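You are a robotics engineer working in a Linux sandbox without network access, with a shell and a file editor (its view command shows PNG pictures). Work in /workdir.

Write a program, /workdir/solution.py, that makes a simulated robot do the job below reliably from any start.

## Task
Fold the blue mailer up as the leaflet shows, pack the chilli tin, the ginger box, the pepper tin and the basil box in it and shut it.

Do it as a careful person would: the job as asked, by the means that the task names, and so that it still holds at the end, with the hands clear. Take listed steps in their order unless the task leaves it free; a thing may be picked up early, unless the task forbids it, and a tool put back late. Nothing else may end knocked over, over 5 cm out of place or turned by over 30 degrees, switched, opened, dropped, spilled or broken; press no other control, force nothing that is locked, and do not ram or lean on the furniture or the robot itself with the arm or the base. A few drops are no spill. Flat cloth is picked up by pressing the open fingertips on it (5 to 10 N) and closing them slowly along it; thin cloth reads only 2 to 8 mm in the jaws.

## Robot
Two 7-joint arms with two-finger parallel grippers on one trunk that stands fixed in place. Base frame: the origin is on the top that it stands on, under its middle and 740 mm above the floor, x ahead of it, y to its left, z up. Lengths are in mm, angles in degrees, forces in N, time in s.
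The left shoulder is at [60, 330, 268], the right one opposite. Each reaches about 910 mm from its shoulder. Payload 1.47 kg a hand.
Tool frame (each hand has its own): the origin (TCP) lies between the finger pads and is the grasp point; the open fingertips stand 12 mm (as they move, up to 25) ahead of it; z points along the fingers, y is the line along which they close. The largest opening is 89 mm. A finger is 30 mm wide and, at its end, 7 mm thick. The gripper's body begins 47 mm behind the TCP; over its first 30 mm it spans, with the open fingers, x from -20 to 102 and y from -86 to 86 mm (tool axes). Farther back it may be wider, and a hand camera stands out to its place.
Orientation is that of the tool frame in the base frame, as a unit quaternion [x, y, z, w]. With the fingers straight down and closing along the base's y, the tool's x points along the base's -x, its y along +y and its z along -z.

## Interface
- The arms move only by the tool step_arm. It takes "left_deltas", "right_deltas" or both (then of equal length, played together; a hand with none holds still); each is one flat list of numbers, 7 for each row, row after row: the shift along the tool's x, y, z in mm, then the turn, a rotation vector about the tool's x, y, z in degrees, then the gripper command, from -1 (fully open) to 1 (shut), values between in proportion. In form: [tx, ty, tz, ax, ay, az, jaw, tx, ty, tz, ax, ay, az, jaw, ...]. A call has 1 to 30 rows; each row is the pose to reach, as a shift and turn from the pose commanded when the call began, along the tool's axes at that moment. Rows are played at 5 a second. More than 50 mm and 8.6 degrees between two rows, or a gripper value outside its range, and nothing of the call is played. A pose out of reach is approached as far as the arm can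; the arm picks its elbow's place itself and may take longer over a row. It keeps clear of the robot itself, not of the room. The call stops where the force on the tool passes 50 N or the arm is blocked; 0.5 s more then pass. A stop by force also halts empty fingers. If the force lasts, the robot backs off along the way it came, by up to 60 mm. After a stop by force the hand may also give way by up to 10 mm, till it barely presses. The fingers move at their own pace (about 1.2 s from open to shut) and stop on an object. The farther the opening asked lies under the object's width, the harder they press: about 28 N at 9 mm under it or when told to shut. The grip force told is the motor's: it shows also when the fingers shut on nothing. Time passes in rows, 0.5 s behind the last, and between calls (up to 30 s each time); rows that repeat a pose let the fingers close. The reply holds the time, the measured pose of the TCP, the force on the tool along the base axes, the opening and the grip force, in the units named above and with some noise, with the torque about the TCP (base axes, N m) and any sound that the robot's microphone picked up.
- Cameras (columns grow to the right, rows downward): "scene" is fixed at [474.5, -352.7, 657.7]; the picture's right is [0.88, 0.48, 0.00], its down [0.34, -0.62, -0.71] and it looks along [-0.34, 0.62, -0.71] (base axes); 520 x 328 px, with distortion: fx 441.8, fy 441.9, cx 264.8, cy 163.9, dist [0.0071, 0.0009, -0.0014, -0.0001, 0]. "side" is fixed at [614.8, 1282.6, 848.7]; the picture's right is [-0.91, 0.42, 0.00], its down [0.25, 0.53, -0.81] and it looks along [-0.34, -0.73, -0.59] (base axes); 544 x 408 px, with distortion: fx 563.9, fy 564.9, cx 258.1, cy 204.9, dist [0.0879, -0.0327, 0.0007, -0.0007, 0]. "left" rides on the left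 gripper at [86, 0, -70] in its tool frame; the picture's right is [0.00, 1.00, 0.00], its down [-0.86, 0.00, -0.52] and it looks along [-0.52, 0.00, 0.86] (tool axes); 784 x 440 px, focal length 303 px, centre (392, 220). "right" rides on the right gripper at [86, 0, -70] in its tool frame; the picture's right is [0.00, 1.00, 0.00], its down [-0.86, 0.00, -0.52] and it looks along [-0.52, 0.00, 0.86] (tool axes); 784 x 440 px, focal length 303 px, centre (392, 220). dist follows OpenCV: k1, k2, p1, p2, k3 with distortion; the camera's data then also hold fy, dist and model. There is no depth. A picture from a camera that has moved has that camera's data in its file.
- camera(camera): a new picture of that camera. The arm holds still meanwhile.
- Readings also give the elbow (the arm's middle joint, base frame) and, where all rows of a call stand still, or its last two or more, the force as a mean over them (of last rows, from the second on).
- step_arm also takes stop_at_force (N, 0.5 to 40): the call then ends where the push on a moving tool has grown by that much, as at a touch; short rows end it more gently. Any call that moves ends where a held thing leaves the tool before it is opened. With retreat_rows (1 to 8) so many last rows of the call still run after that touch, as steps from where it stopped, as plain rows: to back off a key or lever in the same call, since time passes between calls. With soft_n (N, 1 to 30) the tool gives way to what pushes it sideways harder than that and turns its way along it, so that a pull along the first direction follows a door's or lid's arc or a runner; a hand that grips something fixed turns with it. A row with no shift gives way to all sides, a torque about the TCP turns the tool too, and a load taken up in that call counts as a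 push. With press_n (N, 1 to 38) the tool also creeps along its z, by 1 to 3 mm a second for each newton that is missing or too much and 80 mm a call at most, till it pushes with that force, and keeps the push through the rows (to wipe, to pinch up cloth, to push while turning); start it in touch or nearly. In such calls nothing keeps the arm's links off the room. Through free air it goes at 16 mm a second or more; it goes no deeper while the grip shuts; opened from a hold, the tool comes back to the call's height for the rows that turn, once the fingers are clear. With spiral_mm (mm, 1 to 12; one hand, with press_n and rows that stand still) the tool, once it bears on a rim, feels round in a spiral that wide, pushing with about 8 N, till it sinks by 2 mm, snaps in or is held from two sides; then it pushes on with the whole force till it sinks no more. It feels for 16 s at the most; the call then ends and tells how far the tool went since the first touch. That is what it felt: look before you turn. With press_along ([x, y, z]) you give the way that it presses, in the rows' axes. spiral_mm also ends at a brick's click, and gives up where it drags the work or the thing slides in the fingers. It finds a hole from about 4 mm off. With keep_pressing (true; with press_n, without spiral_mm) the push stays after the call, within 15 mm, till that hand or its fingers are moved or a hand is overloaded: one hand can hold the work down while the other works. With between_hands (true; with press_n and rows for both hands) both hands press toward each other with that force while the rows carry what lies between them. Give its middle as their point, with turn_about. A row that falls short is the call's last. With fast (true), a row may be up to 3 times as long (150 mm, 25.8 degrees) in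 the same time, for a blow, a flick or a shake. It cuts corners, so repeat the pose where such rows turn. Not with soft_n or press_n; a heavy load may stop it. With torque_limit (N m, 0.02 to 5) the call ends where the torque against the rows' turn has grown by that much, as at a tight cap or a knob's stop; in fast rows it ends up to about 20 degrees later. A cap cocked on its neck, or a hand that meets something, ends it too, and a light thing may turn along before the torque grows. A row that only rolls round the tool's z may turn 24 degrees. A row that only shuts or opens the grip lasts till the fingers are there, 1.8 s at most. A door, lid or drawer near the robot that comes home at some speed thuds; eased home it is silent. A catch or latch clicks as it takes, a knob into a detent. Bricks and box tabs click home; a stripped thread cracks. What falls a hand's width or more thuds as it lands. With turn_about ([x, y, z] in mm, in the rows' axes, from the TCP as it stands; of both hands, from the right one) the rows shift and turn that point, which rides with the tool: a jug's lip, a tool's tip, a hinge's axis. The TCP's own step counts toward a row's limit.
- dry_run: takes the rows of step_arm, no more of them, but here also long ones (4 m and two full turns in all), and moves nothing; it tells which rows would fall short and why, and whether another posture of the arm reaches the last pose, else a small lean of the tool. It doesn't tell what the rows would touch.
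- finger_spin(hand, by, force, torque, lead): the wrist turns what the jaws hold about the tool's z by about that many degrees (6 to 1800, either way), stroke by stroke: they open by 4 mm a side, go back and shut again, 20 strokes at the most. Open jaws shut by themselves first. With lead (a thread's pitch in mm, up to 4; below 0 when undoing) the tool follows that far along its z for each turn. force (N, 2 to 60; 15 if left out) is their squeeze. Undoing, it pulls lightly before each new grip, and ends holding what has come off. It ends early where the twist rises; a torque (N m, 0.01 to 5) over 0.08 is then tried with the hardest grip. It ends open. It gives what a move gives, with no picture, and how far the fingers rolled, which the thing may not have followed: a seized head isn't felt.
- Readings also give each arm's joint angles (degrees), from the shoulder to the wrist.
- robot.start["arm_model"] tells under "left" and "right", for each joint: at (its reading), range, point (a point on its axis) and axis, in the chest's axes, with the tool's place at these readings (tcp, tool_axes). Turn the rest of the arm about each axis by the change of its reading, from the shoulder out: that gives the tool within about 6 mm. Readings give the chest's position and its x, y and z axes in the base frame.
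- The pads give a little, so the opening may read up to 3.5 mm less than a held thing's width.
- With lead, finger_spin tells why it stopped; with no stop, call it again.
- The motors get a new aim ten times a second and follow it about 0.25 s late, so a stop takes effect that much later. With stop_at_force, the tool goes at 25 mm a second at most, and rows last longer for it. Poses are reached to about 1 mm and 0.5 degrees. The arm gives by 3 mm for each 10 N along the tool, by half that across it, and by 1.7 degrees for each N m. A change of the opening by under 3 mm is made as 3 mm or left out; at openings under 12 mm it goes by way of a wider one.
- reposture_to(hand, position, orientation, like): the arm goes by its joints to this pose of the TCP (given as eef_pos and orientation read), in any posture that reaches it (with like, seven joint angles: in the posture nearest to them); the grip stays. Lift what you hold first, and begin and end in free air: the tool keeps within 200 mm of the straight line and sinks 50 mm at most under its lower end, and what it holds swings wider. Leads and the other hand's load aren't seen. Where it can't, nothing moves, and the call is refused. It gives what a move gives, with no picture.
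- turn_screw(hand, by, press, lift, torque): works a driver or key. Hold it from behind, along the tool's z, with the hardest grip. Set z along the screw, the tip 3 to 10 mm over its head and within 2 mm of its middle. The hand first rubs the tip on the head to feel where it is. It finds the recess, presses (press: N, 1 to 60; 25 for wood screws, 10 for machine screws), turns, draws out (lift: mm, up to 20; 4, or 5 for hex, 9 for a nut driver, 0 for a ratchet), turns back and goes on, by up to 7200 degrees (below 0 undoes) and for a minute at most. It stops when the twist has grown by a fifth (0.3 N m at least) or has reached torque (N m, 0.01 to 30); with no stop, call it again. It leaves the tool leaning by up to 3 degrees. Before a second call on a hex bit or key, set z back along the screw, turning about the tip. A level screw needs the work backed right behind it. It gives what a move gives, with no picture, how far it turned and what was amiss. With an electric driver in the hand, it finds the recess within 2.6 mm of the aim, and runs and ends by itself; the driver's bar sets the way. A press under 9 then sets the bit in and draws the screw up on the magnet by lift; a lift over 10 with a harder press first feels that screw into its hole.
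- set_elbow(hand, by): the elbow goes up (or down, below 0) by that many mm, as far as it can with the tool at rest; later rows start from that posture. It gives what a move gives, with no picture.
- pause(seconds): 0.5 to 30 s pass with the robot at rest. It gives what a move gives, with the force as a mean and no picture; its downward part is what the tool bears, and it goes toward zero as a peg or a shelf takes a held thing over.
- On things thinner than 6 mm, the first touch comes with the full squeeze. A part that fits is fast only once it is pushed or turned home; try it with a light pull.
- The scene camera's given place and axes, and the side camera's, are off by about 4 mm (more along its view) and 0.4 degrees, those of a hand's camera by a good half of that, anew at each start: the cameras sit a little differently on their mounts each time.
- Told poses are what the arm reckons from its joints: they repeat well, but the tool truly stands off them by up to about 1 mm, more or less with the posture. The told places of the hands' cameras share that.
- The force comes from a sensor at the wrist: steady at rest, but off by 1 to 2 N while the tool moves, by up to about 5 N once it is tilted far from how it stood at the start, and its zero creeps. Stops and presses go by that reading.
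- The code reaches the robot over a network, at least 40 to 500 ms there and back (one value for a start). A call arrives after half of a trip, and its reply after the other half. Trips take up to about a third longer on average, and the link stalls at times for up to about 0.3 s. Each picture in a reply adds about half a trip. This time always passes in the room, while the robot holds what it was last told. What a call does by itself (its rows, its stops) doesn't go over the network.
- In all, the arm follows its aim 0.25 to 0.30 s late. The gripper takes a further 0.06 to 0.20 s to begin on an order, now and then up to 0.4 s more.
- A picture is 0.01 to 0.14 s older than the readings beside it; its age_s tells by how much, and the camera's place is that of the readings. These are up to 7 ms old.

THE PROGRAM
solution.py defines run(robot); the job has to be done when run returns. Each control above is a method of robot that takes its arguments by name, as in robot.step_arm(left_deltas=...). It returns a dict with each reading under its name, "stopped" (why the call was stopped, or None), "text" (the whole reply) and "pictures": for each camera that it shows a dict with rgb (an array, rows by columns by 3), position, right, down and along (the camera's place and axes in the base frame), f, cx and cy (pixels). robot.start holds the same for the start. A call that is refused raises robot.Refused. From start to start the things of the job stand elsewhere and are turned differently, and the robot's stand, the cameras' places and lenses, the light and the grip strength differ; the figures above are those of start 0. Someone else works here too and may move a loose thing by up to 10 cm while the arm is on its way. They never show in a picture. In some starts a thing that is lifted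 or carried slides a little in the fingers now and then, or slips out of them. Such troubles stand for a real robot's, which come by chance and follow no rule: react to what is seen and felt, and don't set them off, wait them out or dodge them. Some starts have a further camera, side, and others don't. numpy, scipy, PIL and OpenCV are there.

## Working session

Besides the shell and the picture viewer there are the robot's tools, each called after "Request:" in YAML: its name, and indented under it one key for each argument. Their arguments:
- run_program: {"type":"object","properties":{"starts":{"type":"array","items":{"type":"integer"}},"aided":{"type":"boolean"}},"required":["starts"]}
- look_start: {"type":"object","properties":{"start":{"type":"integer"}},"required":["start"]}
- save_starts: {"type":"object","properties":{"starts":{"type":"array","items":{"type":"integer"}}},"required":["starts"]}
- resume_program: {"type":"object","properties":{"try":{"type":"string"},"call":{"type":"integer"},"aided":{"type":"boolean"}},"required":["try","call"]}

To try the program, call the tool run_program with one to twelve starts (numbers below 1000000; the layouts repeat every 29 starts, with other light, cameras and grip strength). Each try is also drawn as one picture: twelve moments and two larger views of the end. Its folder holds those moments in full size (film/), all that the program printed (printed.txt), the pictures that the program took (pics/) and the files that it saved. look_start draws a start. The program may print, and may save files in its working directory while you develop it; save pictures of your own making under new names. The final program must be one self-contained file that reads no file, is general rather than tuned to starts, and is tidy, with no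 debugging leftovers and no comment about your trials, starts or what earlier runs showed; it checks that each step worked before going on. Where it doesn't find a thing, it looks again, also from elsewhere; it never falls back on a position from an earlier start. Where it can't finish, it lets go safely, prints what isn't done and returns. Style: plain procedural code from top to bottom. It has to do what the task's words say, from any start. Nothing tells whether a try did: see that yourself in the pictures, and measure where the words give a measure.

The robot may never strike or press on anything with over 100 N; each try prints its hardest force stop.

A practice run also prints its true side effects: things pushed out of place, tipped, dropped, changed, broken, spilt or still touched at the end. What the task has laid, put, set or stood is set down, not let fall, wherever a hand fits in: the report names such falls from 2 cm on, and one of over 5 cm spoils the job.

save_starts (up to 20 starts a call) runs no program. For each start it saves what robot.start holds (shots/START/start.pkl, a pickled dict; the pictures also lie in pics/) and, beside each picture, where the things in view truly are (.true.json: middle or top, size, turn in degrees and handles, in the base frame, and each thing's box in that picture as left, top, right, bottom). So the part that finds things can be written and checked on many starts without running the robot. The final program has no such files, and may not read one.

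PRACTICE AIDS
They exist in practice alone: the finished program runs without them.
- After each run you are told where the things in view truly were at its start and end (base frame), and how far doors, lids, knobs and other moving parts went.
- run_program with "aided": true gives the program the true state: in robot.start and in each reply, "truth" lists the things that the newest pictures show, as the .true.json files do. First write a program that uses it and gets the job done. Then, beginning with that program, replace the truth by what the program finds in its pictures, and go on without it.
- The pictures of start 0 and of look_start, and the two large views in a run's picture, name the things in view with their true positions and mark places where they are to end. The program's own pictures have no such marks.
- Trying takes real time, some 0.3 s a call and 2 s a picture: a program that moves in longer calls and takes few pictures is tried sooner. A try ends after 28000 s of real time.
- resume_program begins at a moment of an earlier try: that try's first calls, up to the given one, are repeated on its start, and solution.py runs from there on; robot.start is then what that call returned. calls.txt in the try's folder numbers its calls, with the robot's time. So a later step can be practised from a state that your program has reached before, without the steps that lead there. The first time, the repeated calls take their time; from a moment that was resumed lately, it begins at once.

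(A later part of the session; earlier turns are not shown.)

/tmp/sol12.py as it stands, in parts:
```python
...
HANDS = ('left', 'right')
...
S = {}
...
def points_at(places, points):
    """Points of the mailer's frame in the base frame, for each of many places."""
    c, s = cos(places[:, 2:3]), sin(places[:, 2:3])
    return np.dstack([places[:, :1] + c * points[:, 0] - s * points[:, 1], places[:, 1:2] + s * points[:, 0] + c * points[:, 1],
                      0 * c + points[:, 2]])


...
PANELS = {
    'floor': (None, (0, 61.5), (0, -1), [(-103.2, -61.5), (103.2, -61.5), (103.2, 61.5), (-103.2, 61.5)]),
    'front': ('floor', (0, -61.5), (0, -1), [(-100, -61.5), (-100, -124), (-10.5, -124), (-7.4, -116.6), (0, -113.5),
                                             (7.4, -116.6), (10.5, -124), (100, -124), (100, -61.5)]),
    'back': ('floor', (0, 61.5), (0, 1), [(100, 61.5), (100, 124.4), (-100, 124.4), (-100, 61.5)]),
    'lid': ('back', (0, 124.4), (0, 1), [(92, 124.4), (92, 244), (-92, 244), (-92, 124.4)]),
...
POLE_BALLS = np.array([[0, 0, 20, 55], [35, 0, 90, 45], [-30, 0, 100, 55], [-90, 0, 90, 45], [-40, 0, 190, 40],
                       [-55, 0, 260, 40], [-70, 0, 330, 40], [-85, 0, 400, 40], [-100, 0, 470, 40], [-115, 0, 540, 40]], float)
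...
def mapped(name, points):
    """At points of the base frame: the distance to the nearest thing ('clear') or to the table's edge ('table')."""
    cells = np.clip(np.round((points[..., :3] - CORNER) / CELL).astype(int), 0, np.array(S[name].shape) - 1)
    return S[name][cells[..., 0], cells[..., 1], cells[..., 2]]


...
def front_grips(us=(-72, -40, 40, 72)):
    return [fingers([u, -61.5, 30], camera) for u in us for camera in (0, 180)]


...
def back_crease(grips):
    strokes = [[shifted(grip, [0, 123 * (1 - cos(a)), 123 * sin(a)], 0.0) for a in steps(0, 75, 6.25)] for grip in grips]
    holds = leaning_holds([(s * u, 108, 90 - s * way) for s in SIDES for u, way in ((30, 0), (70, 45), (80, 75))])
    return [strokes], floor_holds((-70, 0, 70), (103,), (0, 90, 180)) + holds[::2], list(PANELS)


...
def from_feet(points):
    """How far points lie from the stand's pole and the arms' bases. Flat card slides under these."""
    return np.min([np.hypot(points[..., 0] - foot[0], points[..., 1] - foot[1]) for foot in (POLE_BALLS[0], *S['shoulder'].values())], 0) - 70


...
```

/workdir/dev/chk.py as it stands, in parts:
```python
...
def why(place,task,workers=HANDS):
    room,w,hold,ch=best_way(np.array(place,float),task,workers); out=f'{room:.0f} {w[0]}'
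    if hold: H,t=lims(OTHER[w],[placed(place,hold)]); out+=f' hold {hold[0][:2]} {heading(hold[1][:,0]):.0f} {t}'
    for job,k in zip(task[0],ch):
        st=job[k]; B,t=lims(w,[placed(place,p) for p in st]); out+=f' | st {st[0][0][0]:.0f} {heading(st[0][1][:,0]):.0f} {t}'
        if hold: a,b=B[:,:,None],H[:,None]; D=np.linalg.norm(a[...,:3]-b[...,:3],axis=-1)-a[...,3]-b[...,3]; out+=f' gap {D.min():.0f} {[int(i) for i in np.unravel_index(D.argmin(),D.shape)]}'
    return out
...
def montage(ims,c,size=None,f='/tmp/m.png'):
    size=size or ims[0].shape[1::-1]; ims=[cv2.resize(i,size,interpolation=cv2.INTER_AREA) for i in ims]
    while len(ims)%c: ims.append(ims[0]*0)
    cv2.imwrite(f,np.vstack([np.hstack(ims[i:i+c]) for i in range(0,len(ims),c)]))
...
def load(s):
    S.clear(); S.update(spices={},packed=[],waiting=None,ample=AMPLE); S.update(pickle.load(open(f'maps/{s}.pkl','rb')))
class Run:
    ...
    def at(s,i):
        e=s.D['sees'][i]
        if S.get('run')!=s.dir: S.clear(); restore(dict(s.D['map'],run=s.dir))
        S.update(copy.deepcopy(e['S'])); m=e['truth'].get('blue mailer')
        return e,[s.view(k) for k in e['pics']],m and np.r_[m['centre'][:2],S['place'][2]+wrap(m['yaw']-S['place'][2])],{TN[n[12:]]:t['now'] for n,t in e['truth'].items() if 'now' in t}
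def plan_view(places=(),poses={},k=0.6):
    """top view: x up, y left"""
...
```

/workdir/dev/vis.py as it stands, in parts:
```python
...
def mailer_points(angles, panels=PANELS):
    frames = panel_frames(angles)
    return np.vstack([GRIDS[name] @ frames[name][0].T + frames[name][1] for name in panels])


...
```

```bash
cd /workdir && cat dev/chk.py | head -100; cat dev/dbg.py
```

```text
import sys; sys.path.insert(0,'.'); sys.path.insert(0,'dev')
import tr,types,time,os
import build; build.write(f'/tmp/sol{os.getpid()%50}.py'); exec(compile(open(f'/tmp/sol{os.getpid()%50}.py').read(),f'/tmp/sol{os.getpid()%50}.py','exec'))
def boxd(P,lo,hi):
    d=np.maximum(np.array(lo)-P,P-np.array(hi)); return np.linalg.norm(np.maximum(d,0),axis=1)+np.minimum(d.max(1),0)
def segd(P,a,b,r,hx):
    a,b=np.array(a,float),np.array(b,float); Q=P[:,1:]; t=np.clip((Q-a)@(b-a)/((b-a)@(b-a)),0,1); d=np.c_[np.linalg.norm(Q-a-t[:,None]*(b-a),axis=1)-r,abs(P[:,0])-hx]
    return np.linalg.norm(np.maximum(d,0),axis=1)+np.minimum(d.max(1),0)
def handd(pose,P):
    P=(P-pose[0])@pose[1]; w=pose[2]/2; t=tip_length(pose[2]); Q=P.copy(); Q[:,1]=abs(Q[:,1])
    ey,ez=np.interp(2*w,[0,50,89],[45,67,81]),np.interp(2*w,[0,50,89],[-41,-51,-67])
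    return {'tip':boxd(Q,[-15,w,t-9],[15,w+6.5,t]),'finger':boxd(Q,[-15.5,w,t-46],[15.5,w+13,t-9]),
      'link':np.minimum(np.minimum(segd(Q,(w+9,t-47),(w+20,t-59),6,14),segd(Q,(w+20,t-59),(ey,ez),6,8)),segd(Q,(w+9,t-47),(14,-50),6,14)),
      'body':boxd(Q,[-22,-47,-150],[27,47,-52])-5,'bbox':boxd(Q,[-57,-17,-121],[-30,17,-80]),'cam':boxd(Q,[76,-21,-98],[111,21,-63]),
      'wrist':np.where(P[:,2]<-130,np.hypot(P[:,0],P[:,1])-48,999)}
def panel_pts(angles,names=None):
    F=panel_frames(angles); out={}
    for n,(_,_,_,o) in PANELS.items():
        o=np.array(o,float); pts=[a+(b-a)*k for a,b in zip(o,np.roll(o,-1,0)) for k in np.linspace(0,1,int(np.linalg.norm(b-a)/3)+2)]
        c=o.astype(np.float32)
        pts+=[(u,v) for u in np.arange(o[:,0].min(),o[:,0].max(),6) for v in np.arange(o[:,1].min(),o[:,1].max(),6) if cv2.pointPolygonTest(c,(float(u),float(v)),False)>0]
        out[n]=np.c_[np.array(pts),np.full(len(pts),1.5)]@F[n][0].T+F[n][1]
    return out
def check(pose,angles,lim=5,tag=''):
    o=[]
    for n,P in panel_pts(angles).items():
        for k,d in handd(pose,P).items():
            if d.min()-1.5<lim: o.append(f'{n}/{k}:{d.min()-1.5:.0f}')
    print(tag,pose[0]+pose[1][:,2]*tip_length(pose[2]),' '.join(o))
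def lims(h,ps):
    tcp,ax,jaw=stacked(ps); b=arm_room(h,tcp,ax,jaw)[0]; e,wr,j,reach=posture(h,tcp,ax)
    d={'reach':reach.min()-15,'j6':2*(j[:,5].min()+15),'j4':3*(178-j[:,3].max()),'j7':175-abs(j[:,6]).max(),'j2':3*(j[:,1].min()+38),'j5':135-abs(j[:,4]).max(),'stand':gap(b[:,:-3],S['stand'][h]).min(),'map':(mapped('clear',b)-b[...,3]).min(),'table':(mapped('table', tcp) + 10 * np.maximum(tcp[..., 2] - 29, 0)).min()}
    return b,' '.join(f'{k}={v:.0f}' for k,v in d.items() if v<18)
def why(place,task,workers=HANDS):
    room,w,hold,ch=best_way(np.array(place,float),task,workers); out=f'{room:.0f} {w[0]}'
    if hold: H,t=lims(OTHER[w],[placed(place,hold)]); out+=f' hold {hold[0][:2]} {heading(hold[1][:,0]):.0f} {t}'
    for job,k in zip(task[0],ch):
        st=job[k]; B,t=lims(w,[placed(place,p) for p in st]); out+=f' | st {st[0][0][0]:.0f} {heading(st[0][1][:,0]):.0f} {t}'
        if hold: a,b=B[:,:,None],H[:,None]; D=np.linalg.norm(a[...,:3]-b[...,:3],axis=-1)-a[...,3]-b[...,3]; out+=f' gap {D.min():.0f} {[int(i) for i in np.unravel_index(D.argmin(),D.shape)]}'
    return out
def draw(view,place,angles,reach=3,scale=1):
    im=np.uint8(np.clip(view['rgb'][...,::-1]*1.25,0,255)).copy(); im=cv2.resize(im,None,fx=scale,fy=scale)
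    ks,_,px,n=edges_in(view,world_frames(place,angles)); o=edge_offsets(view,px,n,reach)
    for p,d in zip(px,o): cv2.circle(im,tuple(np.int32(((p+.5)*scale-.5)*16)),16,(0,255,0) if abs(d)<1.2 else (0,255,255) if abs(d)<99 else (0,0,255),-1,16,4)
    return im
def montage(ims,c,size=None,f='/tmp/m.png'):
    size=size or ims[0].shape[1::-1]; ims=[cv2.resize(i,size,interpolation=cv2.INTER_AREA) for i in ims]
    while len(ims)%c: ims.append(ims[0]*0)
    cv2.imwrite(f,np.vstack([np.hstack(ims[i:i+c]) for i in range(0,len(ims),c)]))
def boot(s):
    begin(types.SimpleNamespace(start=tr.start(s))); return [prepared(n,p) for n,p in S['reply']['pictures'].items()]
import pickle,glob,os
def surveyed(s):
    V0=boot(s); V=[]
    RR=pickle.load(open(f'runs/034_start{s}/shots.pkl','rb')); setpose('right',RR[4]['pictures']['right'])
    for r in RR:
        for n,p in r['pictures'].items(): setpose(n,p)
        V+=[prepared(n,p) for n,p in r['pictures'].items()]
    for h in HANDS: S['aim'][h]=measured(h)
    return V0,V
SURV=[11,20,27,28,15,24,0,21,147,26]
def setpose(n,p):
    if n not in HANDS: return
    y=unit(p['right']); z=unit(.856*np.array(p['along'])-.517*np.array(p['down'])); R=np.c_[np.cross(y,z),y,z]
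    S['reply']=dict(S['reply'],**{n+'_eef_pos':p['position']-R@[86,0,-70],n+'_orientation':Rotation.from_matrix(R).as_quat(),n+'_opening':0.0})
def load(s):
    S.clear(); S.update(spices={},packed=[],waiting=None,ample=AMPLE); S.update(pickle.load(open(f'maps/{s}.pkl','rb')))
class Run:
    def __init__(s,name):
        s.dir=glob.glob(f'runs/{name}')[0]; s.D=pickle.load(open(s.dir+'/dbg.pkl','rb'))
        s.files=sorted(glob.glob(s.dir+'/pics/*.png'),key=lambda f:int(os.path.basename(f).split('_')[0]))[-len(s.D['pics']):]
    def view(s,k):
        name,meta,reply,n=s.D['pics'][k]; assert name in os.path.basename(s.files[k]); S['reply']=reply
        return prepared(name,dict(meta,rgb=cv2.imread(s.files[k])[...,::-1]))
    def at(s,i):
        e=s.D['sees'][i]
        if S.get('run')!=s.dir: S.clear(); restore(dict(s.D['map'],run=s.dir))
        S.update(copy.deepcopy(e['S'])); m=e['truth'].get('blue mailer')
        return e,[s.view(k) for k in e['pics']],m and np.r_[m['centre'][:2],S['place'][2]+wrap(m['yaw']-S['place'][2])],{TN[n[12:]]:t['now'] for n,t in e['truth'].items() if 'now' in t}
def plan_view(places=(),poses={},k=0.6):
    """top view: x up, y left"""
    P=lambda p:(int((700-p[1])*k),int((750-p[0])*k))
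    g=np.dstack([*np.meshgrid(750-np.arange(int(1000*k))/k,700-np.arange(int(1400*k))/k,indexing='ij'),np.zeros((int(1000*k),int(1400*k)))])
    im=np.full(g.shape,60,np.uint8); im[mapped('table',g)>0]=(170,200,220); im[mapped('clear',g)<0]=(60,60,200)
    for f in (POLE_BALLS[0],*S['shoulder'].values()): cv2.circle(im,P(f),int(63*k),(255,255,255),-1)
    for i,p in enumerate(places):
        F=panel_frames(S['angles'])
        for n,(_,_,_,o) in PANELS.items(): cv2.polylines(im,[np.int32([P(to_world(p,F[n][0]@[u,v,0]+F[n][1])) for u,v in o])],True,[(255,0,0),(0,150,0),(200,0,200),(0,120,255)][i%4],1)
    for h,pose in poses.items():
        for b in arm_balls(h,[pose]): cv2.circle(im,P(b),int(b[3]*k),(0,0,0) if h=='left' else (0,0,255),1)
    return im

def state_at(run,n):
    D=pickle.load(open(f'runs/{run}/dbg.pkl','rb')); boot(int(run.split('start')[1])%29)
    restore(dict([x for x in D['notes'] if x[0]<=n][-1][3],**D['map'])); return D


# ---------------------------------------------------------------- dev only
import contextlib, traceback, pickle, time, base64, zlib, copy, sys
np.set_printoptions(precision=1, suppress=True, linewidth=220, legacy='1.25')
TN = {'front wall': 'front', 'back wall': 'back', 'lid': 'lid', 'tuck flap': 'flap'}
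for _d in ('left', 'right'):
    TN.update({_d + ' front ear': _d + ' front ear', _d + ' back ear': _d + ' back ear', _d + ' lid wing': _d + ' wing',
               _d + ' outer wall': _d + ' outer', _d + ' wall top': _d + ' top', _d + ' inner wall': _d + ' inner'})
DBG = {'T': {}, 'step': '', 'v': 1, 'n': 0, 'pics': [], 'sees': [], 'notes': [], 'help': HELP, 'spices': []}
def short(n): return ''.join(w[0] for w in n.split()) if ' ' in n else n
def small(): return copy.deepcopy({k: v for k, v in S.items() if k not in ('robot', 'reply', 'clear', 'table', 'wood', 'heights')})
class Spy:
    def __init__(self, robot): self.r = robot; self.start = robot.start; self.Refused = robot.Refused
    def __getattr__(self, name):
        def call(**kw):
            DBG['n'] += 1
            r = getattr(self.r, name)(**kw)
            if name == 'camera':
                t = r.get('truth') or []
                if isinstance(t, dict): t = t.get('things', [])
                for a in t: DBG['T'][a['name']] = a
                DBG['pics'].append((kw['camera'], {k: v for k, v in r['pictures'][kw['camera']].items() if k != 'rgb'}, {k: v for k, v in S['reply'].items() if k[:4] in ('left', 'righ')}, DBG['n']))
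                return r
            DBG['T'] = {}
            snd = [l for l in r.get('text', '').splitlines() if any(w in l for w in ('sound', 'heard', 'click', 'thud'))]
            loud = snd or (r['stopped'] and 'as was asked' not in r['stopped'] and 'held thing' not in r['stopped'])
            f = sys._getframe(1); who = []
            while f and f.f_code.co_name not in ('do', 'run'): who.insert(0, f.f_code.co_name); f = f.f_back
            for h in HANDS:
                if h + '_deltas' in kw or kw.get('hand') == h:
                    R = Rotation.from_quat(r[h + '_orientation']).as_matrix(); pl = S.get('place', (0, 0, 0)); Y = turn(UP, pl[2])
                    line = ' '.join(map(str, (f"  #{DBG['n']} t={r['time_s']:.0f} {h[0]} {'>'.join(w for w in who[1:] if w not in ('move','follow','hurry'))} tip", to_mailer(pl, r[h + '_eef_pos'] + R[:, 2] * tip_length(r[h + '_opening'])), 'F', np.array(r[h + '_contact_force']) @ Y,
                          'oF', np.array(r[OTHER[h] + '_contact_force']) @ Y, 'op', r[h + '_opening'], r[h + '_grip_force'] > 2 and 'g%.0f' % r[h + '_grip_force'] or '', (r['stopped'] or '').split(';')[0].replace('the force on the tool changed by as much as was asked', 'force'), snd or '')))
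                    print(line, np.int32(r[h + '_joint angles']), file=DBG['f'])
                    if loud: print(line)
            return r
        return call
def audit(views, expected, place, angles, sure):
    T = DBG['T']; m = T.get('blue mailer'); A = {TN[n[12:]]: t['now'] for n, t in T.items() if 'now' in t}
    DBG['sees'].append(dict(pics=list(range(len(DBG['pics']) - len(views), len(DBG['pics']))), S=small(), expected=expected, truth=T, n=DBG['n'], step=DBG['step'], got=(place, dict(angles), sure)))
    err = np.r_[place[:2] - m['centre'][:2], wrap(place[2] - m['yaw'])] if m else np.zeros(3)
    bad = abs(err).max() > 4.5 or any(abs(angles[n] - A.get(n, angles[n])) > 7 for n in expected if 'top' not in n and 'inner' not in n)
    print(f"## {DBG['n']} see{len(DBG['sees'])-1} t={S['reply']['time_s']:.0f}", place, err if m else '', *DBG.get('q', ()), '' if sure else 'UNSURE', 'BAD' if bad else '', m and m['tilt'] > 1 and f"tilt {m['tilt']}" or '',
          ' '.join(f'{short(n)}={angles[n]:.0f}' + (f'/{A[n]:.0f}' if n in A else '') for n in PANELS if n in expected or abs(A.get(n, angles[n]) - angles[n]) >= (15 if 'top' in n or 'inner' in n else 5)))
    if DBG['help'] and m and (bad or not sure):
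        return place - err, dict(dict(S['angles'], **expected), **A), True
    return place, angles, sure
def audit_spice(name, place, clarity):
    t = DBG['T'].get(name); DBG['spices'].append((len(DBG['pics']) - 1, name, place, t))
    print(f"## {DBG['n']} pic{len(DBG['pics'])-1}", name, place, round(clarity, 2), t and (np.r_[place[:2] - t['centre'][:2], wrap(2 * (place[2] - t['yaw'])) / 2], t['centre'][2], t['tilt']) or '', 'in box', to_mailer(S['place'], place[:3] * [1, 1, 0])[:2], round(wrap(2 * (place[2] - S['place'][2])) / 2))
def note(step, attempt, details):
    DBG['step'] = step; DBG['notes'].append((DBG['n'], step, attempt, small(), DBG['k']))
    print(f"== {DBG['n']} t={S['reply']['time_s']:.0f} cpu={time.process_time():.0f}", step, attempt or '', *[d for d in details if not isinstance(d, tuple)])
def keep_survey(views):
    DBG['map'] = {k: np.int16(S[k]) for k in ('heights', 'table')}; DBG['wood'] = S['wood']
    audit(views[-10:], {}, S['place'], S['angles'], True); print('  ', {n[:3]: p[:2].astype(int).tolist() for n, p in S['spices'].items()})
def restore(state):
    S['ample'] = AMPLE; S['lifted'] = set(); S.update(state); set_heights(S['heights'])
plain_do = do
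def do(step, *details):
    DBG['k'] = DBG.get('k', -1) + 1
    if DBG['k'] >= STOP: raise Failed('stop here')
    if DBG['k'] >= DBG.get('skip', 0): plain_do(step, *details)
def run(robot):
    with open('log.txt', 'w') as f, open('moves.txt', 'w') as DBG['f'], contextlib.redirect_stdout(f):
        try:
            spy = Spy(robot)
            if STATE:
                DBG['n'], DBG['skip'], state = pickle.loads(zlib.decompress(base64.b64decode(STATE)))
                restore(state); S.update(robot=spy); S['reply'] = spy.pause(seconds=0.5); DBG['map'] = {k: S[k] for k in ('heights', 'table')}
            else: begin(spy)
            main()
        except Failed as e: print('FAILED', e)
        except Exception: traceback.print_exc(file=f)
        print('end', DBG['n'], S['reply']['time_s'], round(time.process_time()))
    pickle.dump({k: v for k, v in DBG.items() if k != 'f'}, open('dbg.pkl', 'wb'))

def peek(tag, cams=('scene', 'side', 'left', 'right')):
    pictures(cams); T = DBG['T']; m = T.get('blue mailer')
    print('PEEK', tag, DBG['n'], m and (m['centre'], m['yaw'], m['tilt']), ' '.join(f"{short(TN[n[12:]])}={t['now']:.1f}" for n, t in sorted(T.items()) if 'now' in t and abs(t['now']) > 3))
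```

```bash
cd /workdir && python - <<'E'
import pickle
D=pickle.load(open('runs/071_start11/dbg.pkl','rb'))
for i in (24,25,26,28,37,41):
    e=D['sees'][i]; print(i,e['n'],{n[12:]:t['now'] for n,t in e['truth'].items() if 'now' in t and abs(t['now'])>1.5}, e['truth']['blue mailer']['tilt'])
E
grep -h -A6 "crease_back" runs/0{66,67,68,69,71}_start*/log.txt | grep -E "plan" | awk '{print $2,$3,$4,$5,$6,$7,$8,$9,$10}' | head -50; for d in runs/0{66,67,68,69,71}_start*; do awk '/crease_back/{f=1} f&&/plan/{p=$0} f&&/ back=/{match($0,/ back=[0-9]+\/[0-9]+/); print FILENAME, p, substr($0,RSTART,RLENGTH); exit}' $d/log.txt; done | sed 's/runs.//;s/.log.txt//;s/array//'| tr -s ' '
```

```text
24 245 {'front wall': 89.6, 'left front ear': -5.3} 0
25 260 {'front wall': 89.7, 'back wall': 10.1, 'left front ear': -7.6} 0
26 272 {'left front ear': -8.9, 'front wall': 56.5, 'back wall': 17.0} 16
28 286 {'front wall': 77.1, 'back wall': 17.7, 'left front ear': -9.0} 12
37 357 {'front wall': 77.8, 'back wall': 16.8, 'left front ear': -9.0} 12
41 403 {'front wall': 77.5, 'back wall': 16.3, 'left front ear': -9.1} 12
24 left (array([ 70., 103., 28.]), 180) [1] 
13 left (array([ 71.8, 105.8, 31. ]), 15) [0]
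37 right (array([-64., 102., 31.]), 135) [6]  
30 right (array([ 64., 102., 31.]), 45) [0] 
43 right (array([-30. , 99.5, 31. ]), 90) [6]
33 left (array([ 71.8, 105.8, 31. ]), 15) [3]
17 left (array([ 71.8, 105.8, 31. ]), 15) [5]
18 left (array([-30. , 99.5, 31. ]), 90) [0]
22 left (array([ 71.8, 105.8, 31. ]), 15) [1]
48 right (array([-70., 103., 28.]), 0) [6]  
39 right (array([-30. , 99.5, 31. ]), 90) [6]
44 right (array([-30. , 99.5, 31. ]), 90) [6]
30 left (array([ 64., 102., 31.]), 45) [3] 
30 right (array([-30. , 99.5, 31. ]), 90) [4]
38 right (array([-64., 102., 31.]), 135) [6]  
43 right (array([-30. , 99.5, 31. ]), 90) [6]
31 right (array([ 64., 102., 31.]), 45) [0] 
18 left (array([-30. , 99.5, 31. ]), 90) [1]
34 left (array([ 71.8, 105.8, 31. ]), 15) [1]
20 left (array([ 71.8, 105.8, 31. ]), 15) [5]
31 right (array([-64., 102., 31.]), 135) [4]  
18 right (array([ 64., 102., 31.]), 45) [1] 
26 left (array([ 64., 102., 31.]), 45) [1] 
43 left (array([ 64., 102., 31.]), 45) [3] 
1 left (array([-64., 102., 31.]), 135) [6]  
4 left (array([-64., 102., 31.]), 135) [6]  
3 left (array([-64., 102., 31.]), 135) [6]  
17 left (array([-30. , 99.5, 31. ]), 90) [1]
25 right (array([-30. , 99.5, 31. ]), 90) [6]
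39 right (array([-64., 102., 31.]), 135) [6]  
31 left (array([ 70., 103., 28.]), 180) [1] 
26 left (array([ 71.8, 105.8, 31. ]), 15) [3]
37 right (array([-70., 103., 28.]), 0) [6]  
25 right (array([-30. , 99.5, 31. ]), 90) [6]
19 right (array([30. , 99.5, 31. ]), 90) [3]
24 right (array([ 64., 102., 31.]), 45) [1] 
066_start1 plan 24 left (([ 70., 103., 28.]), 180) [1] back=32/30
066_start3 plan 13 left (([ 71.8, 105.8, 31. ]), 15) [0] back=1/0
066_start6 
066_start7 plan 30 right (([ 64., 102., 31.]), 45) [0] back=32/30
066_start8 plan 43 right (([-30. , 99.5, 31. ]), 90) [6] back=31/30
067_start1 plan 33 left (([ 71.8, 105.8, 31. ]), 15) [3] back=30/30
067_start10 plan 17 left (([ 71.8, 105.8, 31. ]), 15) [5] back=30/30
067_start15 plan 18 left (([-30. , 99.5, 31. ]), 90) [0] back=31/30
067_start24 plan 22 left (([ 71.8, 105.8, 31. ]), 15) [1] back=30/29
067_start27 plan 48 right (([-70., 103., 28.]), 0) [6] back=31/31
067_start3 plan 39 right (([-30. , 99.5, 31. ]), 90) [6] back=31/31
067_start4 plan 44 right (([-30. , 99.5, 31. ]), 90) [6] back=31/31
067_start5 plan 30 left (([ 64., 102., 31.]), 45) [3] back=30/30
067_start6 plan 30 right (([-30. , 99.5, 31. ]), 90) [4] back=31/30
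069_start11 plan 3 right (([-30. , 99.5, 31. ]), 90) [6] back=27/27
069_start12 plan 38 right (([-64., 102., 31.]), 135) [6] back=30/30
069_start13 plan 43 right (([-30. , 99.5, 31. ]), 90) [6] back=30/30
069_start14 plan 31 right (([ 64., 102., 31.]), 45) [0] back=31/30
069_start15 plan 18 left (([-30. , 99.5, 31. ]), 90) [1] back=31/30
069_start16 plan 34 left (([ 71.8, 105.8, 31. ]), 15) [1] back=31/30
069_start17 plan 20 left (([ 71.8, 105.8, 31. ]), 15) [5] back=30/30
069_start18 plan 31 right (([-64., 102., 31.]), 135) [4] back=24/23
069_start20 plan 18 right (([ 64., 102., 31.]), 45) [1] back=33/31
069_start27 plan 26 left (([ 64., 102., 31.]), 45) [1] back=31/30
069_start9 plan 43 left (([ 64., 102., 31.]), 45) [3] back=31/30
071_start11 plan 2 left (([-71.8, 105.8, 31. ]), 165) [7] back=11/10
071_start15 plan 17 left (([-30. , 99.5, 31. ]), 90) [1] back=33/32
071_start17 plan 25 right (([-30. , 99.5, 31. ]), 90) [6] back=32/32
071_start19 plan 39 right (([-64., 102., 31.]), 135) [6] back=32/31
071_start2 plan 31 left (([ 70., 103., 28.]), 180) [1] back=32/32
071_start22 plan 26 left (([ 71.8, 105.8, 31. ]), 15) [3] back=32/32
071_start23 plan 37 right (([-70., 103., 28.]), 0) [6] back=32/32
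071_start25 plan 25 right (([-30. , 99.5, 31. ]), 90) [6] back=32/32
071_start28 plan 19 right (([30. , 99.5, 31. ]), 90) [3] back=33/33
071_start7 plan 24 right (([ 64., 102., 31.]), 45) [1] back=33/32
```

```bash
cd /workdir && export OMP_NUM_THREADS=1 OPENBLAS_NUM_THREADS=1 && python - <<'E'
exec(open('dev/chk.py').read())
R=Run('071_start11')
e,V,pl,A=R.at(25)
print(pl,A, S['place'])
S['angles']['back']=0
print(why(S['place'],back_crease(front_grips())))
P=points_at(S['place'][None],mailer_points(S['angles'],list(PANELS)))
print(from_feet(P).min(), mapped('clear',P).min())
im=plan_view([pl],{h:S['aim'][h] for h in HANDS})
montage([im]+[np.uint8(np.clip(v['rgb'][...,::-1]*1.25,0,255)) for v in V if v['name']!='left'],2,(640,440))
print(POLE_BALLS[:3])
E
```

```text
[287. -46. 139.] {'right front ear': -1.3, 'front': 89.7, 'right outer': 0.1, 'right top': -0.0, 'right inner': -0.0, 'right back ear': 0.1, 'back': 10.1, 'left front ear': -7.6, 'left top': -0.2} [287.1 -46.8 139.2]
2 l hold [-71.8 105.8] 165  | st 72 180  gap 65 [12, 9, 12]
-7.6883311755900365 0.0
[[  0.   0.  20.  55.]
 [ 35.   0.  90.  45.]
 [-30.   0. 100.  55.]]
```

View /tmp/m.png

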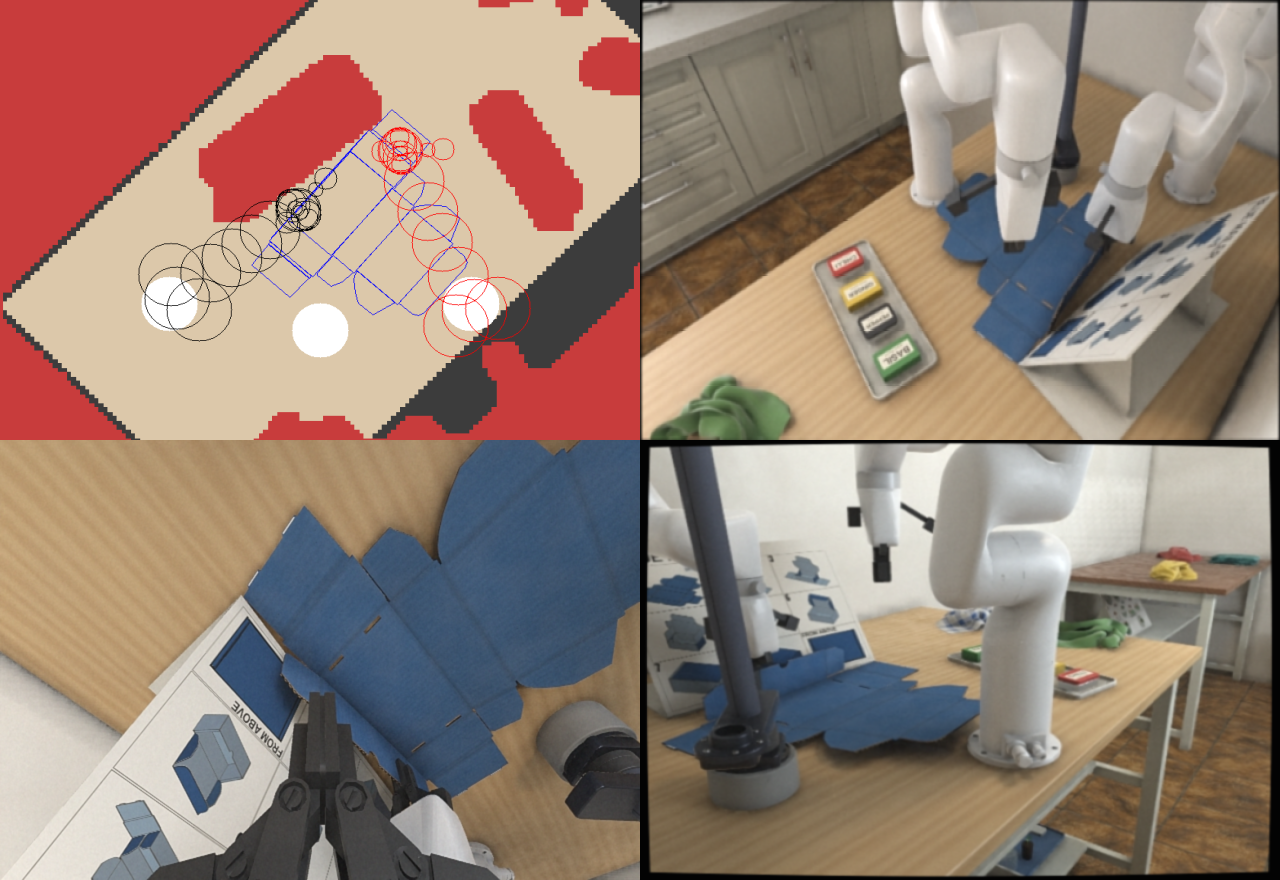

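```bash
cd /workdir && export OMP_NUM_THREADS=1 OPENBLAS_NUM_THREADS=1 && cat dd.sh dev/dry.py dev/mock.py && cat dev/core.py
```

```text
# dd.sh NAME...: dry runs, two at a time, trouble only
export OMP_NUM_THREADS=1 OPENBLAS_NUM_THREADS=1
echo $@ | tr ' ' '\n' | xargs -P2 -I{} sh -c 'python dev/dry.py {} > /tmp/dry_{}.txt 2>&1'
for n in $@; do tr -s ' ' < /tmp/dry_$n.txt | awk '/^==/{step=$5} /^ plan/&&$2<8{printf "%s:%s ",step,$2} /BADROUTE/{printf "[%s %s %s] ",step,substr($2,10),$3} /bring/{printf "bring(%s,%s) ",$3,$4} /^####|^end|FAILED|^[a-z ]+: |Error|hemmed/{printf "%s; ",$0} END{print ""}'; done
"""The whole job on a kinematic stand-in, with a saved map."""
exec(open('dev/chk.py').read())
from mock import Mock
def fake_survey(attempt):
    for h in HANDS: rise(h,335); swing(h,lookouts(h,0)[-1])
fake_survey.__name__='survey'; survey=fake_survey
def see(expected={},**k): S['angles']=dict(S['angles'],**expected); DBG['see']=DBG.get('see',0)+1
def pictures(names): return []
def require(c,t):
    if not c and any(w in str(t) for w in ('room','way','reach')): raise Failed(t)
def find_spice(v,name,spots,top): t=T[name]; return LAST.get(name,np.array([*t['centre'][:2],t['yaw'],26])),1
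LAST={}
plain_out=bring_out
def bring_out(n): plain_out(n); LAST[n]=S['spices'][n]
def audit_spice(*a): pass
plain_go=go
def go(hand,pose,again=True):
    r=route(hand,S["aim"][hand],pose,600)[0] if distance(S['aim'][hand],pose)>22 else 0
    if r<-12:
        f=f'/tmp/bad_{s}_{DBG["n"]}'; print('   BADROUTE',f,round(r)); pickle.dump((dict(small(),**{k:S[k] for k in ('heights','table','reply')}),hand,pose),open(f+'.pkl','wb'))
        cv2.imwrite(f+'.png',np.hstack([plan_view([S['place']],dict(S['aim'],**{hand:p})) for p in (S['aim'][hand],pose)]))
    plain_go(hand,pose,again)
for s in sys.argv[1:]:
    if os.path.exists(f'maps/{s}.pkl') and '_' in s: st=pickle.load(open(f'maps/{s}.pkl','rb')); s=int(s.split('start')[1])%29
    elif '_' in s:
        D=pickle.load(open(f'runs/{s}/dbg.pkl','rb')); s=int(s.split('start')[1])%29; st=dict(D['map'],place=[n for n in D['notes'] if n[1]!='survey'][0][3]['place'])
    else: s=int(s); st={k:v for k,v in pickle.load(open(f'maps/{s}.pkl','rb')).items() if k in('place','table','heights')}
    print('########',s); LAST.clear(); T=tr.truth(s); DBG['f']=open('/tmp/moves.txt','w'); DBG['see']=DBG['n']=0; DBG['k']=-1
    begin(Spy(Mock(s))); S['spices']={n:find_spice(0,n,0,0)[0] for n in SPICES}; restore(st)
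    try: main()
    except Failed as e: print('FAILED',e)
    print('end',DBG['n'],DBG['see'],round(S['reply']['time_s']))
"""A kinematic stand-in for the robot, to catch plain bugs before a real try."""
import sys,time; sys.path.insert(0,'.')
import tr,numpy as np,runpy
from scipy.spatial.transform import Rotation as Ro
class Mock:
    class Refused(Exception): pass
    def __init__(s,n): s.start=tr.start(n); s.r=dict(s.start); s.T=tr.truth(n)
    def out(s,dt): s.r['time_s']+=dt+0.25; return dict(s.r,stopped=None,truth=list(s.T.values()))
    def step_arm(s,**k):
        for h in('left','right'):
            if h+'_deltas' in k:
                A=np.reshape(k[h+'_deltas'],(-1,7)); a=A[-1]; R=Ro.from_quat(s.r[h+'_orientation']); f=3 if k.get('fast') else 1
                assert len(A)<=30 and np.linalg.norm(np.diff(np.vstack([np.zeros(3),A[:,:3]]),axis=0),axis=1).max()<=50*f
                s.r[h+'_eef_pos']=(s.r[h+'_eef_pos']+R.apply(a[:3])).tolist(); s.r[h+'_orientation']=(R*Ro.from_rotvec(np.radians(a[3:6]))).as_quat().tolist(); s.r[h+'_opening']=round((1-a[6])*44.4,1)
        return s.out(len(A)*.2+.5)
    def reposture_to(s,hand,position,orientation,like): s.r[hand+'_eef_pos']=position; s.r[hand+'_orientation']=orientation; s.r[hand+'_joint angles']=np.round(like).tolist(); return s.out(2)
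    def pause(s,seconds): return s.out(seconds)
    def camera(s,camera): return s.out(0)
if __name__=='__main__':
    g={}; exec(open('solution.py').read(),g); S=g['S']
    see=g['see']
    def see2(tag='',cams=()):
        if 'place' not in S: see(tag)
        print('##',tag,round(S['reply']['time_s']),round(time.process_time(),1))
    def need(n,lo,hi=999): S['angles'][n]=lo+12
    g['see']=see2; g['need']=need; lk=g['look']; g['look']=lambda tag='',cams=('scene',): lk(tag,cams) if 'place' not in S else None
    if len(sys.argv)>2: g['S']['x']=1; b=g['begin']; g['begin']=lambda r:(b(r),lk(),S.update(place=np.array(eval(sys.argv[2]),float)))
    g['begin'](g['Spy'](Mock(int(sys.argv[1])))); g['main']()
"""Fold the blue mailer, pack the four spices in it and shut it."""
import heapq

import cv2
import numpy as np
from scipy.ndimage import distance_transform_edt
from scipy.spatial.transform import Rotation

HANDS = ('left', 'right')
OTHER = {'left': 'right', 'right': 'left'}
UP = np.array([0.0, 0.0, 1.0])
OPEN = 88.8
S = {}


class Failed(Exception):
    """A step that could not be done."""


def require(condition, trouble):
    if not condition:
        raise Failed(trouble)


# ---------------------------------------------------------------- geometry

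def unit(v):
    v = np.asarray(v, float)
    return v / np.maximum(np.linalg.norm(v, axis=-1, keepdims=True), 1e-9)


def sin(degrees):
    return np.sin(np.radians(degrees))


def cos(degrees):
    return np.cos(np.radians(degrees))


def heading(v):
    return np.degrees(np.arctan2(v[..., 1], v[..., 0]))


def wrap(degrees):
    return (degrees + 180) % 360 - 180


def turn(axis, degrees):
    return cv2.Rodrigues(unit(axis) * np.radians(degrees))[0]


def steps(first, last, most):
    return np.linspace(first, last, int(np.ceil(abs(last - first) / most)) + 1)


def to_world(place, points):
    """Points in the mailer's frame, given its place (x, y, yaw), in the base frame."""
    return np.asarray(points, float) @ turn(UP, place[2]).T + [place[0], place[1], 0]


def to_mailer(place, points):
    return (np.asarray(points, float) - [place[0], place[1], 0]) @ turn(UP, place[2])


def points_at(places, points):
    """Points of the mailer's frame in the base frame, for each of many places."""
    c, s = cos(places[:, 2:3]), sin(places[:, 2:3])
    return np.dstack([places[:, :1] + c * points[:, 0] - s * points[:, 1], places[:, 1:2] + s * points[:, 0] + c * points[:, 1],
                      0 * c + points[:, 2]])


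def placed(place, pose):
    return to_world(place, pose[0]), turn(UP, place[2]) @ pose[1], pose[2]


def tip_length(jaw):
    """How far the fingertips stand ahead of the TCP."""
    return np.interp(jaw, [0, 10, 20, 35, 50, 65, 78, OPEN], [25.0, 25.8, 26.2, 25.3, 23.8, 21.1, 16.9, 13.1])


def fingers(tip, camera, jaw=0.0, lean=(0, 0)):
    """The pose (TCP, axes, opening) with the fingertips at tip, pointing down.

    camera is the heading of the hand's camera; lean tilts the wrist by that many degrees along x and y.
    """
    axes = turn([-lean[1], lean[0], 0], np.hypot(*lean)) @ turn(UP, camera) @ np.diag([1.0, -1.0, -1.0])
    return np.asarray(tip, float) - tip_length(jaw) * axes[:, 2], axes, jaw


def touching(point, toward, camera, lean=(0, 0)):
    """The pose whose shut fingers reach point with the side that faces toward."""
    tcp, axes, jaw = fingers(point, camera, 0.0, lean)
    return tcp - axes @ (np.round(toward @ axes) * [15, 7, 0]), axes, jaw


def shifted(pose, by, jaw=None):
    return pose[0] + by, pose[1], pose[2] if jaw is None else jaw


def distance(pose, other):
    """How far two poses are apart, a degree counting as about three quarters of a millimetre."""
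    return np.linalg.norm(pose[0] - other[0]) + 30 * np.linalg.norm(pose[1] - other[1])


def at_height(pose, z):
    return shifted(pose, UP * (z - pose[0][2]))


# ---------------------------------------------------------------- the blank
# The mailer's frame: origin in the middle of its floor, u to its right, v toward the lid.
# Each panel: its parent, a point of its crease, the way it extends, and its outline when flat.

PANELS = {
    'floor': (None, (0, 61.5), (0, -1), [(-103.2, -61.5), (103.2, -61.5), (103.2, 61.5), (-103.2, 61.5)]),
    'front': ('floor', (0, -61.5), (0, -1), [(-100, -61.5), (-100, -124), (-10.5, -124), (-7.4, -116.6), (0, -113.5),
                                             (7.4, -116.6), (10.5, -124), (100, -124), (100, -61.5)]),
    'back': ('floor', (0, 61.5), (0, 1), [(100, 61.5), (100, 124.4), (-100, 124.4), (-100, 61.5)]),
    'lid': ('back', (0, 124.4), (0, 1), [(92, 124.4), (92, 244), (-92, 244), (-92, 124.4)]),
    'flap': ('lid', (0, 244), (0, 1), [(87, 244), (87, 282), (81, 295), (68, 300.5), (-68, 300.5), (-81, 295),
                                       (-87, 282), (-87, 244)]),
}
SIDES = {1: 'right', -1: 'left'}
EAR = [(100, 65), (153, 65), (156.5, 68), (156.5, 106.5), (132, 120), (100, 122)]
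WING = [(92, 128), (100, 128), (110, 134), (124, 147), (136, 163), (145.5, 177), (145.5, 218), (92, 237)]
for _s, _side in SIDES.items():
    for _name, _parent, _outline in (
            ('front ear', 'front', [(u, -v) for u, v in EAR[::-1]]),
            ('back ear', 'back', EAR),
            ('wing', 'lid', WING),
            ('outer', 'floor', [(103.2, -62.5), (166.4, -62.5), (166.4, 62.5), (103.2, 62.5)]),
            ('top', _side + ' outer', [(166.4, -59), (173.1, -59), (173.1, 59), (166.4, 59)]),
            ('inner', _side + ' top', [(173.1, -58.5), (234, -55.5), (234, 55.5), (173.1, 58.5)])):
        PANELS[_side + ' ' + _name] = (_parent, (_s * _outline[0][0], 0), (_s, 0), [(_s * u, v) for u, v in _outline][::_s])


def grid_on(outline):
    """Points some 25 mm apart that cover a flat panel."""
    low, high = np.min(outline, 0), np.max(outline, 0)
    return np.array([(u, v, 1.5) for u in steps(low[0], high[0], 25) for v in steps(low[1], high[1], 25)
                     if cv2.pointPolygonTest(np.float32(outline), (u, v), True) > -8])


GRIDS = {name: grid_on(panel[3]) for name, panel in PANELS.items()}


def panel_frames(angles):
    """For each panel the turn and shift that carry its flat points to their folded places."""
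    frames = {None: (np.eye(3), np.zeros(3))}
    for name, (parent, crease, way, _) in PANELS.items():
        fold = turn([way[1], -way[0], 0], angles.get(name, 0.0))
        pivot = np.array([crease[0], crease[1], 1.5])
        axes, shift = frames[parent]
        frames[name] = axes @ fold, shift + axes @ (pivot - fold @ pivot)
    return frames


def on_panel(angles, name, u, v, z=1.5):
    axes, shift = panel_frames(angles)[name]
    return axes @ [u, v, z] + shift


# ---------------------------------------------------------------- the arms

UPPER_ARM, FOREARM, FOREARM_KINK, WRIST_BEHIND, WRIST_ASIDE = 297.7, 351.2, 12.75, 246.7, 76.0
# Balls (x, y, z, radius) that cover the hand, in its tool frame, and the stand's pole, in the base frame.
HAND_BALLS = np.array([[0, 7, 8, 17], [0, -7, 8, 17], [0, 30, -42, 23], [0, -30, -42, 23], [2, 21, -72, 34],
                       [2, -21, -72, 34], [0, 15, -115, 39], [0, -15, -115, 39], [-38, 0, -100, 26], [94, 0, -80, 25],
                       [60, 0, -108, 18], [0, 0, -165, 50], [0, 0, -215, 48], [0, 0, -255, 50]], float)
JAW_SHARE = np.r_[0.5, -0.5, 0.4, -0.4, np.zeros(10)]
POLE_BALLS = np.array([[0, 0, 20, 55], [35, 0, 90, 45], [-30, 0, 100, 55], [-90, 0, 90, 45], [-40, 0, 190, 40],
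                       [-55, 0, 260, 40], [-70, 0, 330, 40], [-85, 0, 400, 40], [-100, 0, 470, 40], [-115, 0, 540, 40]], float)


def posture(hand, tcp, axes):
    """Elbow, wrist, joint angles and spare reach for tool poses (arrays), with the elbow straight up."""
    shoulder, z = S['shoulder'][hand], axes[..., 2]
    aside = unit((shoulder - tcp + WRIST_BEHIND * z) * [1, 1, 0])
    for _ in range(8):
        wrist = tcp - WRIST_BEHIND * z + WRIST_ASIDE * aside
        line = wrist - shoulder
        span, out = np.linalg.norm(line, axis=-1), unit(line * [1, 1, 0])
        d = np.clip(span, 60, UPPER_ARM + FOREARM - 0.1)
        slope = np.degrees(np.arcsin(line[..., 2] / span))
        rise = slope + np.degrees(np.arccos((d * d + UPPER_ARM ** 2 - FOREARM ** 2) / (2 * d * UPPER_ARM)))
        dip = slope - np.degrees(np.arccos((d * d + FOREARM ** 2 - UPPER_ARM ** 2) / (2 * d * FOREARM))) - FOREARM_KINK
        forearm = out * cos(dip)[..., None] + UP * sin(dip)[..., None]
        toward = forearm + 0.5 * out
        aside = unit(0.4 * aside + unit(z * np.sum(toward * z, -1, keepdims=True) - toward))
    elbow = shoulder + UPPER_ARM * (out * cos(rise)[..., None] + UP * sin(rise)[..., None])
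    plane, pitch_axis = np.cross(UP, out), np.cross(z, aside)
    twist = np.degrees(np.arctan2(np.sum(np.cross(plane, pitch_axis) * forearm, -1), np.sum(plane * pitch_axis, -1)))
    roll = np.degrees(np.arctan2(np.sum(aside * axes[..., 1], -1), -np.sum(aside * axes[..., 0], -1)))
    pitch = np.degrees(np.arctan2(-np.sum(forearm * aside, -1), np.sum(forearm * z, -1)))
    way = -1 if hand == 'left' else 1
    joints = np.stack([way * heading(out), 79.85 - rise, 0 * rise, 10.15 + rise - dip, way * twist,
                       pitch, way * roll], -1)
    return elbow, wrist, joints, UPPER_ARM + FOREARM - span


def gap(balls, others):
    """The least distance between two sets of balls."""
    a, b = balls[..., :, None, :], others[..., None, :, :]
    return (np.sqrt(sum((a[..., k] - b[..., k]) ** 2 for k in range(3))) - a[..., 3] - b[..., 3]).min((-1, -2))


def stacked(poses):
    return tuple(np.array([pose[k] for pose in poses], float) for k in range(3))


def arm_room(hand, tcp, axes, jaw):
    """For poses (arrays) in the base frame: balls that cover hand and arm, the room (mm) left to the arm, and its roll."""
    elbow, wrist, joints, reach = posture(hand, tcp, axes)
    local = HAND_BALLS[:, :3] + np.multiply.outer(jaw, JAW_SHARE)[..., None] * [0, 1, 0]
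    bulge = 50 * unit(np.cross(UP, wrist - elbow))
    links = [wrist + (elbow - wrist) * part for part in (0, 0.22, 0.45, 0.7)] + [elbow + bulge, elbow - bulge, (elbow + S['shoulder'][hand]) / 2]
    centres = np.concatenate([local @ axes.swapaxes(-1, -2) + tcp[..., None, :], np.stack(links, -2)], -2)
    balls = np.float32(np.concatenate([centres, 0 * centres[..., :1] + np.r_[HAND_BALLS[:, 3], [68] * 4, [72] * 3][:, None]], -1))
    j1, j2, _, j4, j5, j6, j7 = np.moveaxis(joints, -1, 0)
    room = np.min([reach - 15, 160 - abs(j1), 3 * (j2 + 38), 3 * (174 - j4), 135 - abs(j5), 2 * (j6 + 8), 2 * (150 - j6), 175 - abs(j7),
                   gap(balls[..., :-5, :], S['stand'][hand]), (mapped('clear', balls) - balls[..., 3])[..., :-1].min(-1),
                   over_table(tcp)], 0)
    return balls, room, j7


# ---------------------------------------------------------------- moving

def begin(robot):
    S.clear()
    S.update(robot=robot, reply=robot.start, aim={}, hold=dict.fromkeys(HANDS), angles=dict.fromkeys(PANELS, 0.0), shoulder={},
             spices={}, lifted=set(), waiting=None, clicks=0, ample=AMPLE, clear=np.full((1, 1, 1), 999.0), table=np.full((1, 1, 1), 999.0),
             mounts={name: np.zeros(6) for name in robot.start['pictures']}, casts=dict.fromkeys(robot.start['pictures'], 0.0))
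    for hand in HANDS:
        S['shoulder'][hand] = np.add(robot.start['chest position'], robot.start['arm_model'][hand]['point'][0])
        S['aim'][hand] = measured(hand)
    S['first radius'] = {hand: polar(hand, S['aim'][hand])[0] for hand in HANDS}
    S['body'] = np.vstack([POLE_BALLS, [[x, y, z, 68] for x, y, _ in S['shoulder'].values() for z in (20, 80, 140, 210, 280)]])
    S['stand'] = {OTHER[hand]: np.vstack([S['body'], [[x, y, z, 105] for z in (210, 280)],
                                          [[x, y - np.sign(y) * 60, z, 75] for z in (280, 350, 420)]])
                  for hand, (x, y, _) in S['shoulder'].items()}


def measured(hand):
    reply = S['reply']
    return (np.array(reply[hand + '_eef_pos'], float), Rotation.from_quat(reply[hand + '_orientation']).as_matrix(),
            reply[hand + '_opening'])


def force(hand):
    return np.array(S['reply'][hand + '_contact_force'], float)


def resync(hand):
    """In free air, take the measured pose for the commanded one where the two have come apart."""
    (tcp, axes, jaw), (true_tcp, true_axes, _) = S['aim'][hand], measured(hand)
    if np.linalg.norm(true_tcp - tcp) > 1.4:
        tcp = true_tcp
    if np.degrees(Rotation.from_matrix(axes.T @ true_axes).magnitude()) > 0.7:
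        axes = true_axes
    S['aim'][hand] = tcp, axes, jaw


def between(a, b, mm, degrees):
    """Poses from a (left out) to b in even steps."""
    spin = Rotation.from_matrix(a[1].T @ b[1]).as_rotvec()
    count = max(1, int(np.ceil(max(np.linalg.norm(b[0] - a[0]) / mm, np.degrees(np.linalg.norm(spin)) / degrees))))
    return [(a[0] + (b[0] - a[0]) * k / count, a[1] @ cv2.Rodrigues(spin * k / count)[0], b[2]) for k in range(1, count + 1)]


def move(hand, poses, mm=45, degrees=8, patience=8, **options):
    """Move a hand through poses of the base frame. Returns why it was stopped, or None."""
    path = []
    for pose in poses:
        path += between(path[-1] if path else S['aim'][hand], pose, mm, degrees)
    while path:
        played, path = [S['aim'][hand]] + path[:30], path[30:]
        tcp, axes, _ = played[0]
        rows = [np.r_[axes.T @ (p - tcp), np.degrees(Rotation.from_matrix(axes.T @ r).as_rotvec()), np.clip(1 - 2 * jaw / OPEN, -1, 1)]
                for p, r, jaw in played[1:]]
        S['reply'] = S['robot'].step_arm(**{hand + '_deltas': np.ravel(rows).tolist()}, **options)
        stopped, S['aim'][hand] = S['reply']['stopped'], played[-1]
        S['clicks'] += S['reply']['text'].count('click')
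        if stopped:
            line = [(row, pose) for row in range(1, len(played)) for pose in between(played[row - 1], played[row], 0.3, 0.5)]
            row, nearest = min(line, key=lambda entry: distance(entry[1], measured(hand)))
            S['aim'][hand] = nearest if "row's line" in stopped else measured(hand)[:2] + nearest[2:]
            if 'held thing' in stopped and patience > 0 and not S['hold'][hand]:
                return move(hand, played[row:] + path, mm, degrees, patience - 1, **options)
            if 'blocked' in stopped and patience > 0 and np.linalg.norm(force(hand)) < 8:
                return move(hand, played[row:] + path, mm / 2, degrees / 2, patience - 4, **options)
            return stopped
    return None


def polar(hand, pose):
    """A pose as radius, bearing and height about the shoulder, lean, and roll from straight outward."""
    line, axes = pose[0] - S['shoulder'][hand], pose[1]
    lean = unit(np.cross(-UP, axes[:, 2])) * np.arccos(np.clip(-axes[2, 2], -1, 1))
    roll = wrap(heading(cv2.Rodrigues(-lean)[0] @ axes[:, 0]) - heading(line))
    return np.array([np.hypot(line[0], line[1]), heading(line), line[2], lean[0], lean[1], roll])


def from_polar(hand, q, jaw):
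    axes = cv2.Rodrigues(np.array([q[3], q[4], 0.0]))[0] @ turn(UP, q[1] + q[5]) @ np.diag([1.0, -1.0, -1.0])
    return S['shoulder'][hand] + turn(UP, q[1]) @ [q[0], 0, q[2]], axes, jaw


def arc(hand, start, end, mm):
    """Poses round the shoulder from start to end, which keep the wrist within its roll range."""
    a, b = polar(hand, start), polar(hand, end)
    change = abs(b - a)
    length = np.linalg.norm([change[0], np.radians(change[1]) * max(a[0], b[0]), change[2]])
    count = int(max(length / mm, (abs(b[1] + b[5] - a[1] - a[5]) + np.degrees(change[3] + change[4])) / 18)) + 1
    return [from_polar(hand, a + (b - a) * k / count, end[2]) for k in range(1, count + 1)]
```

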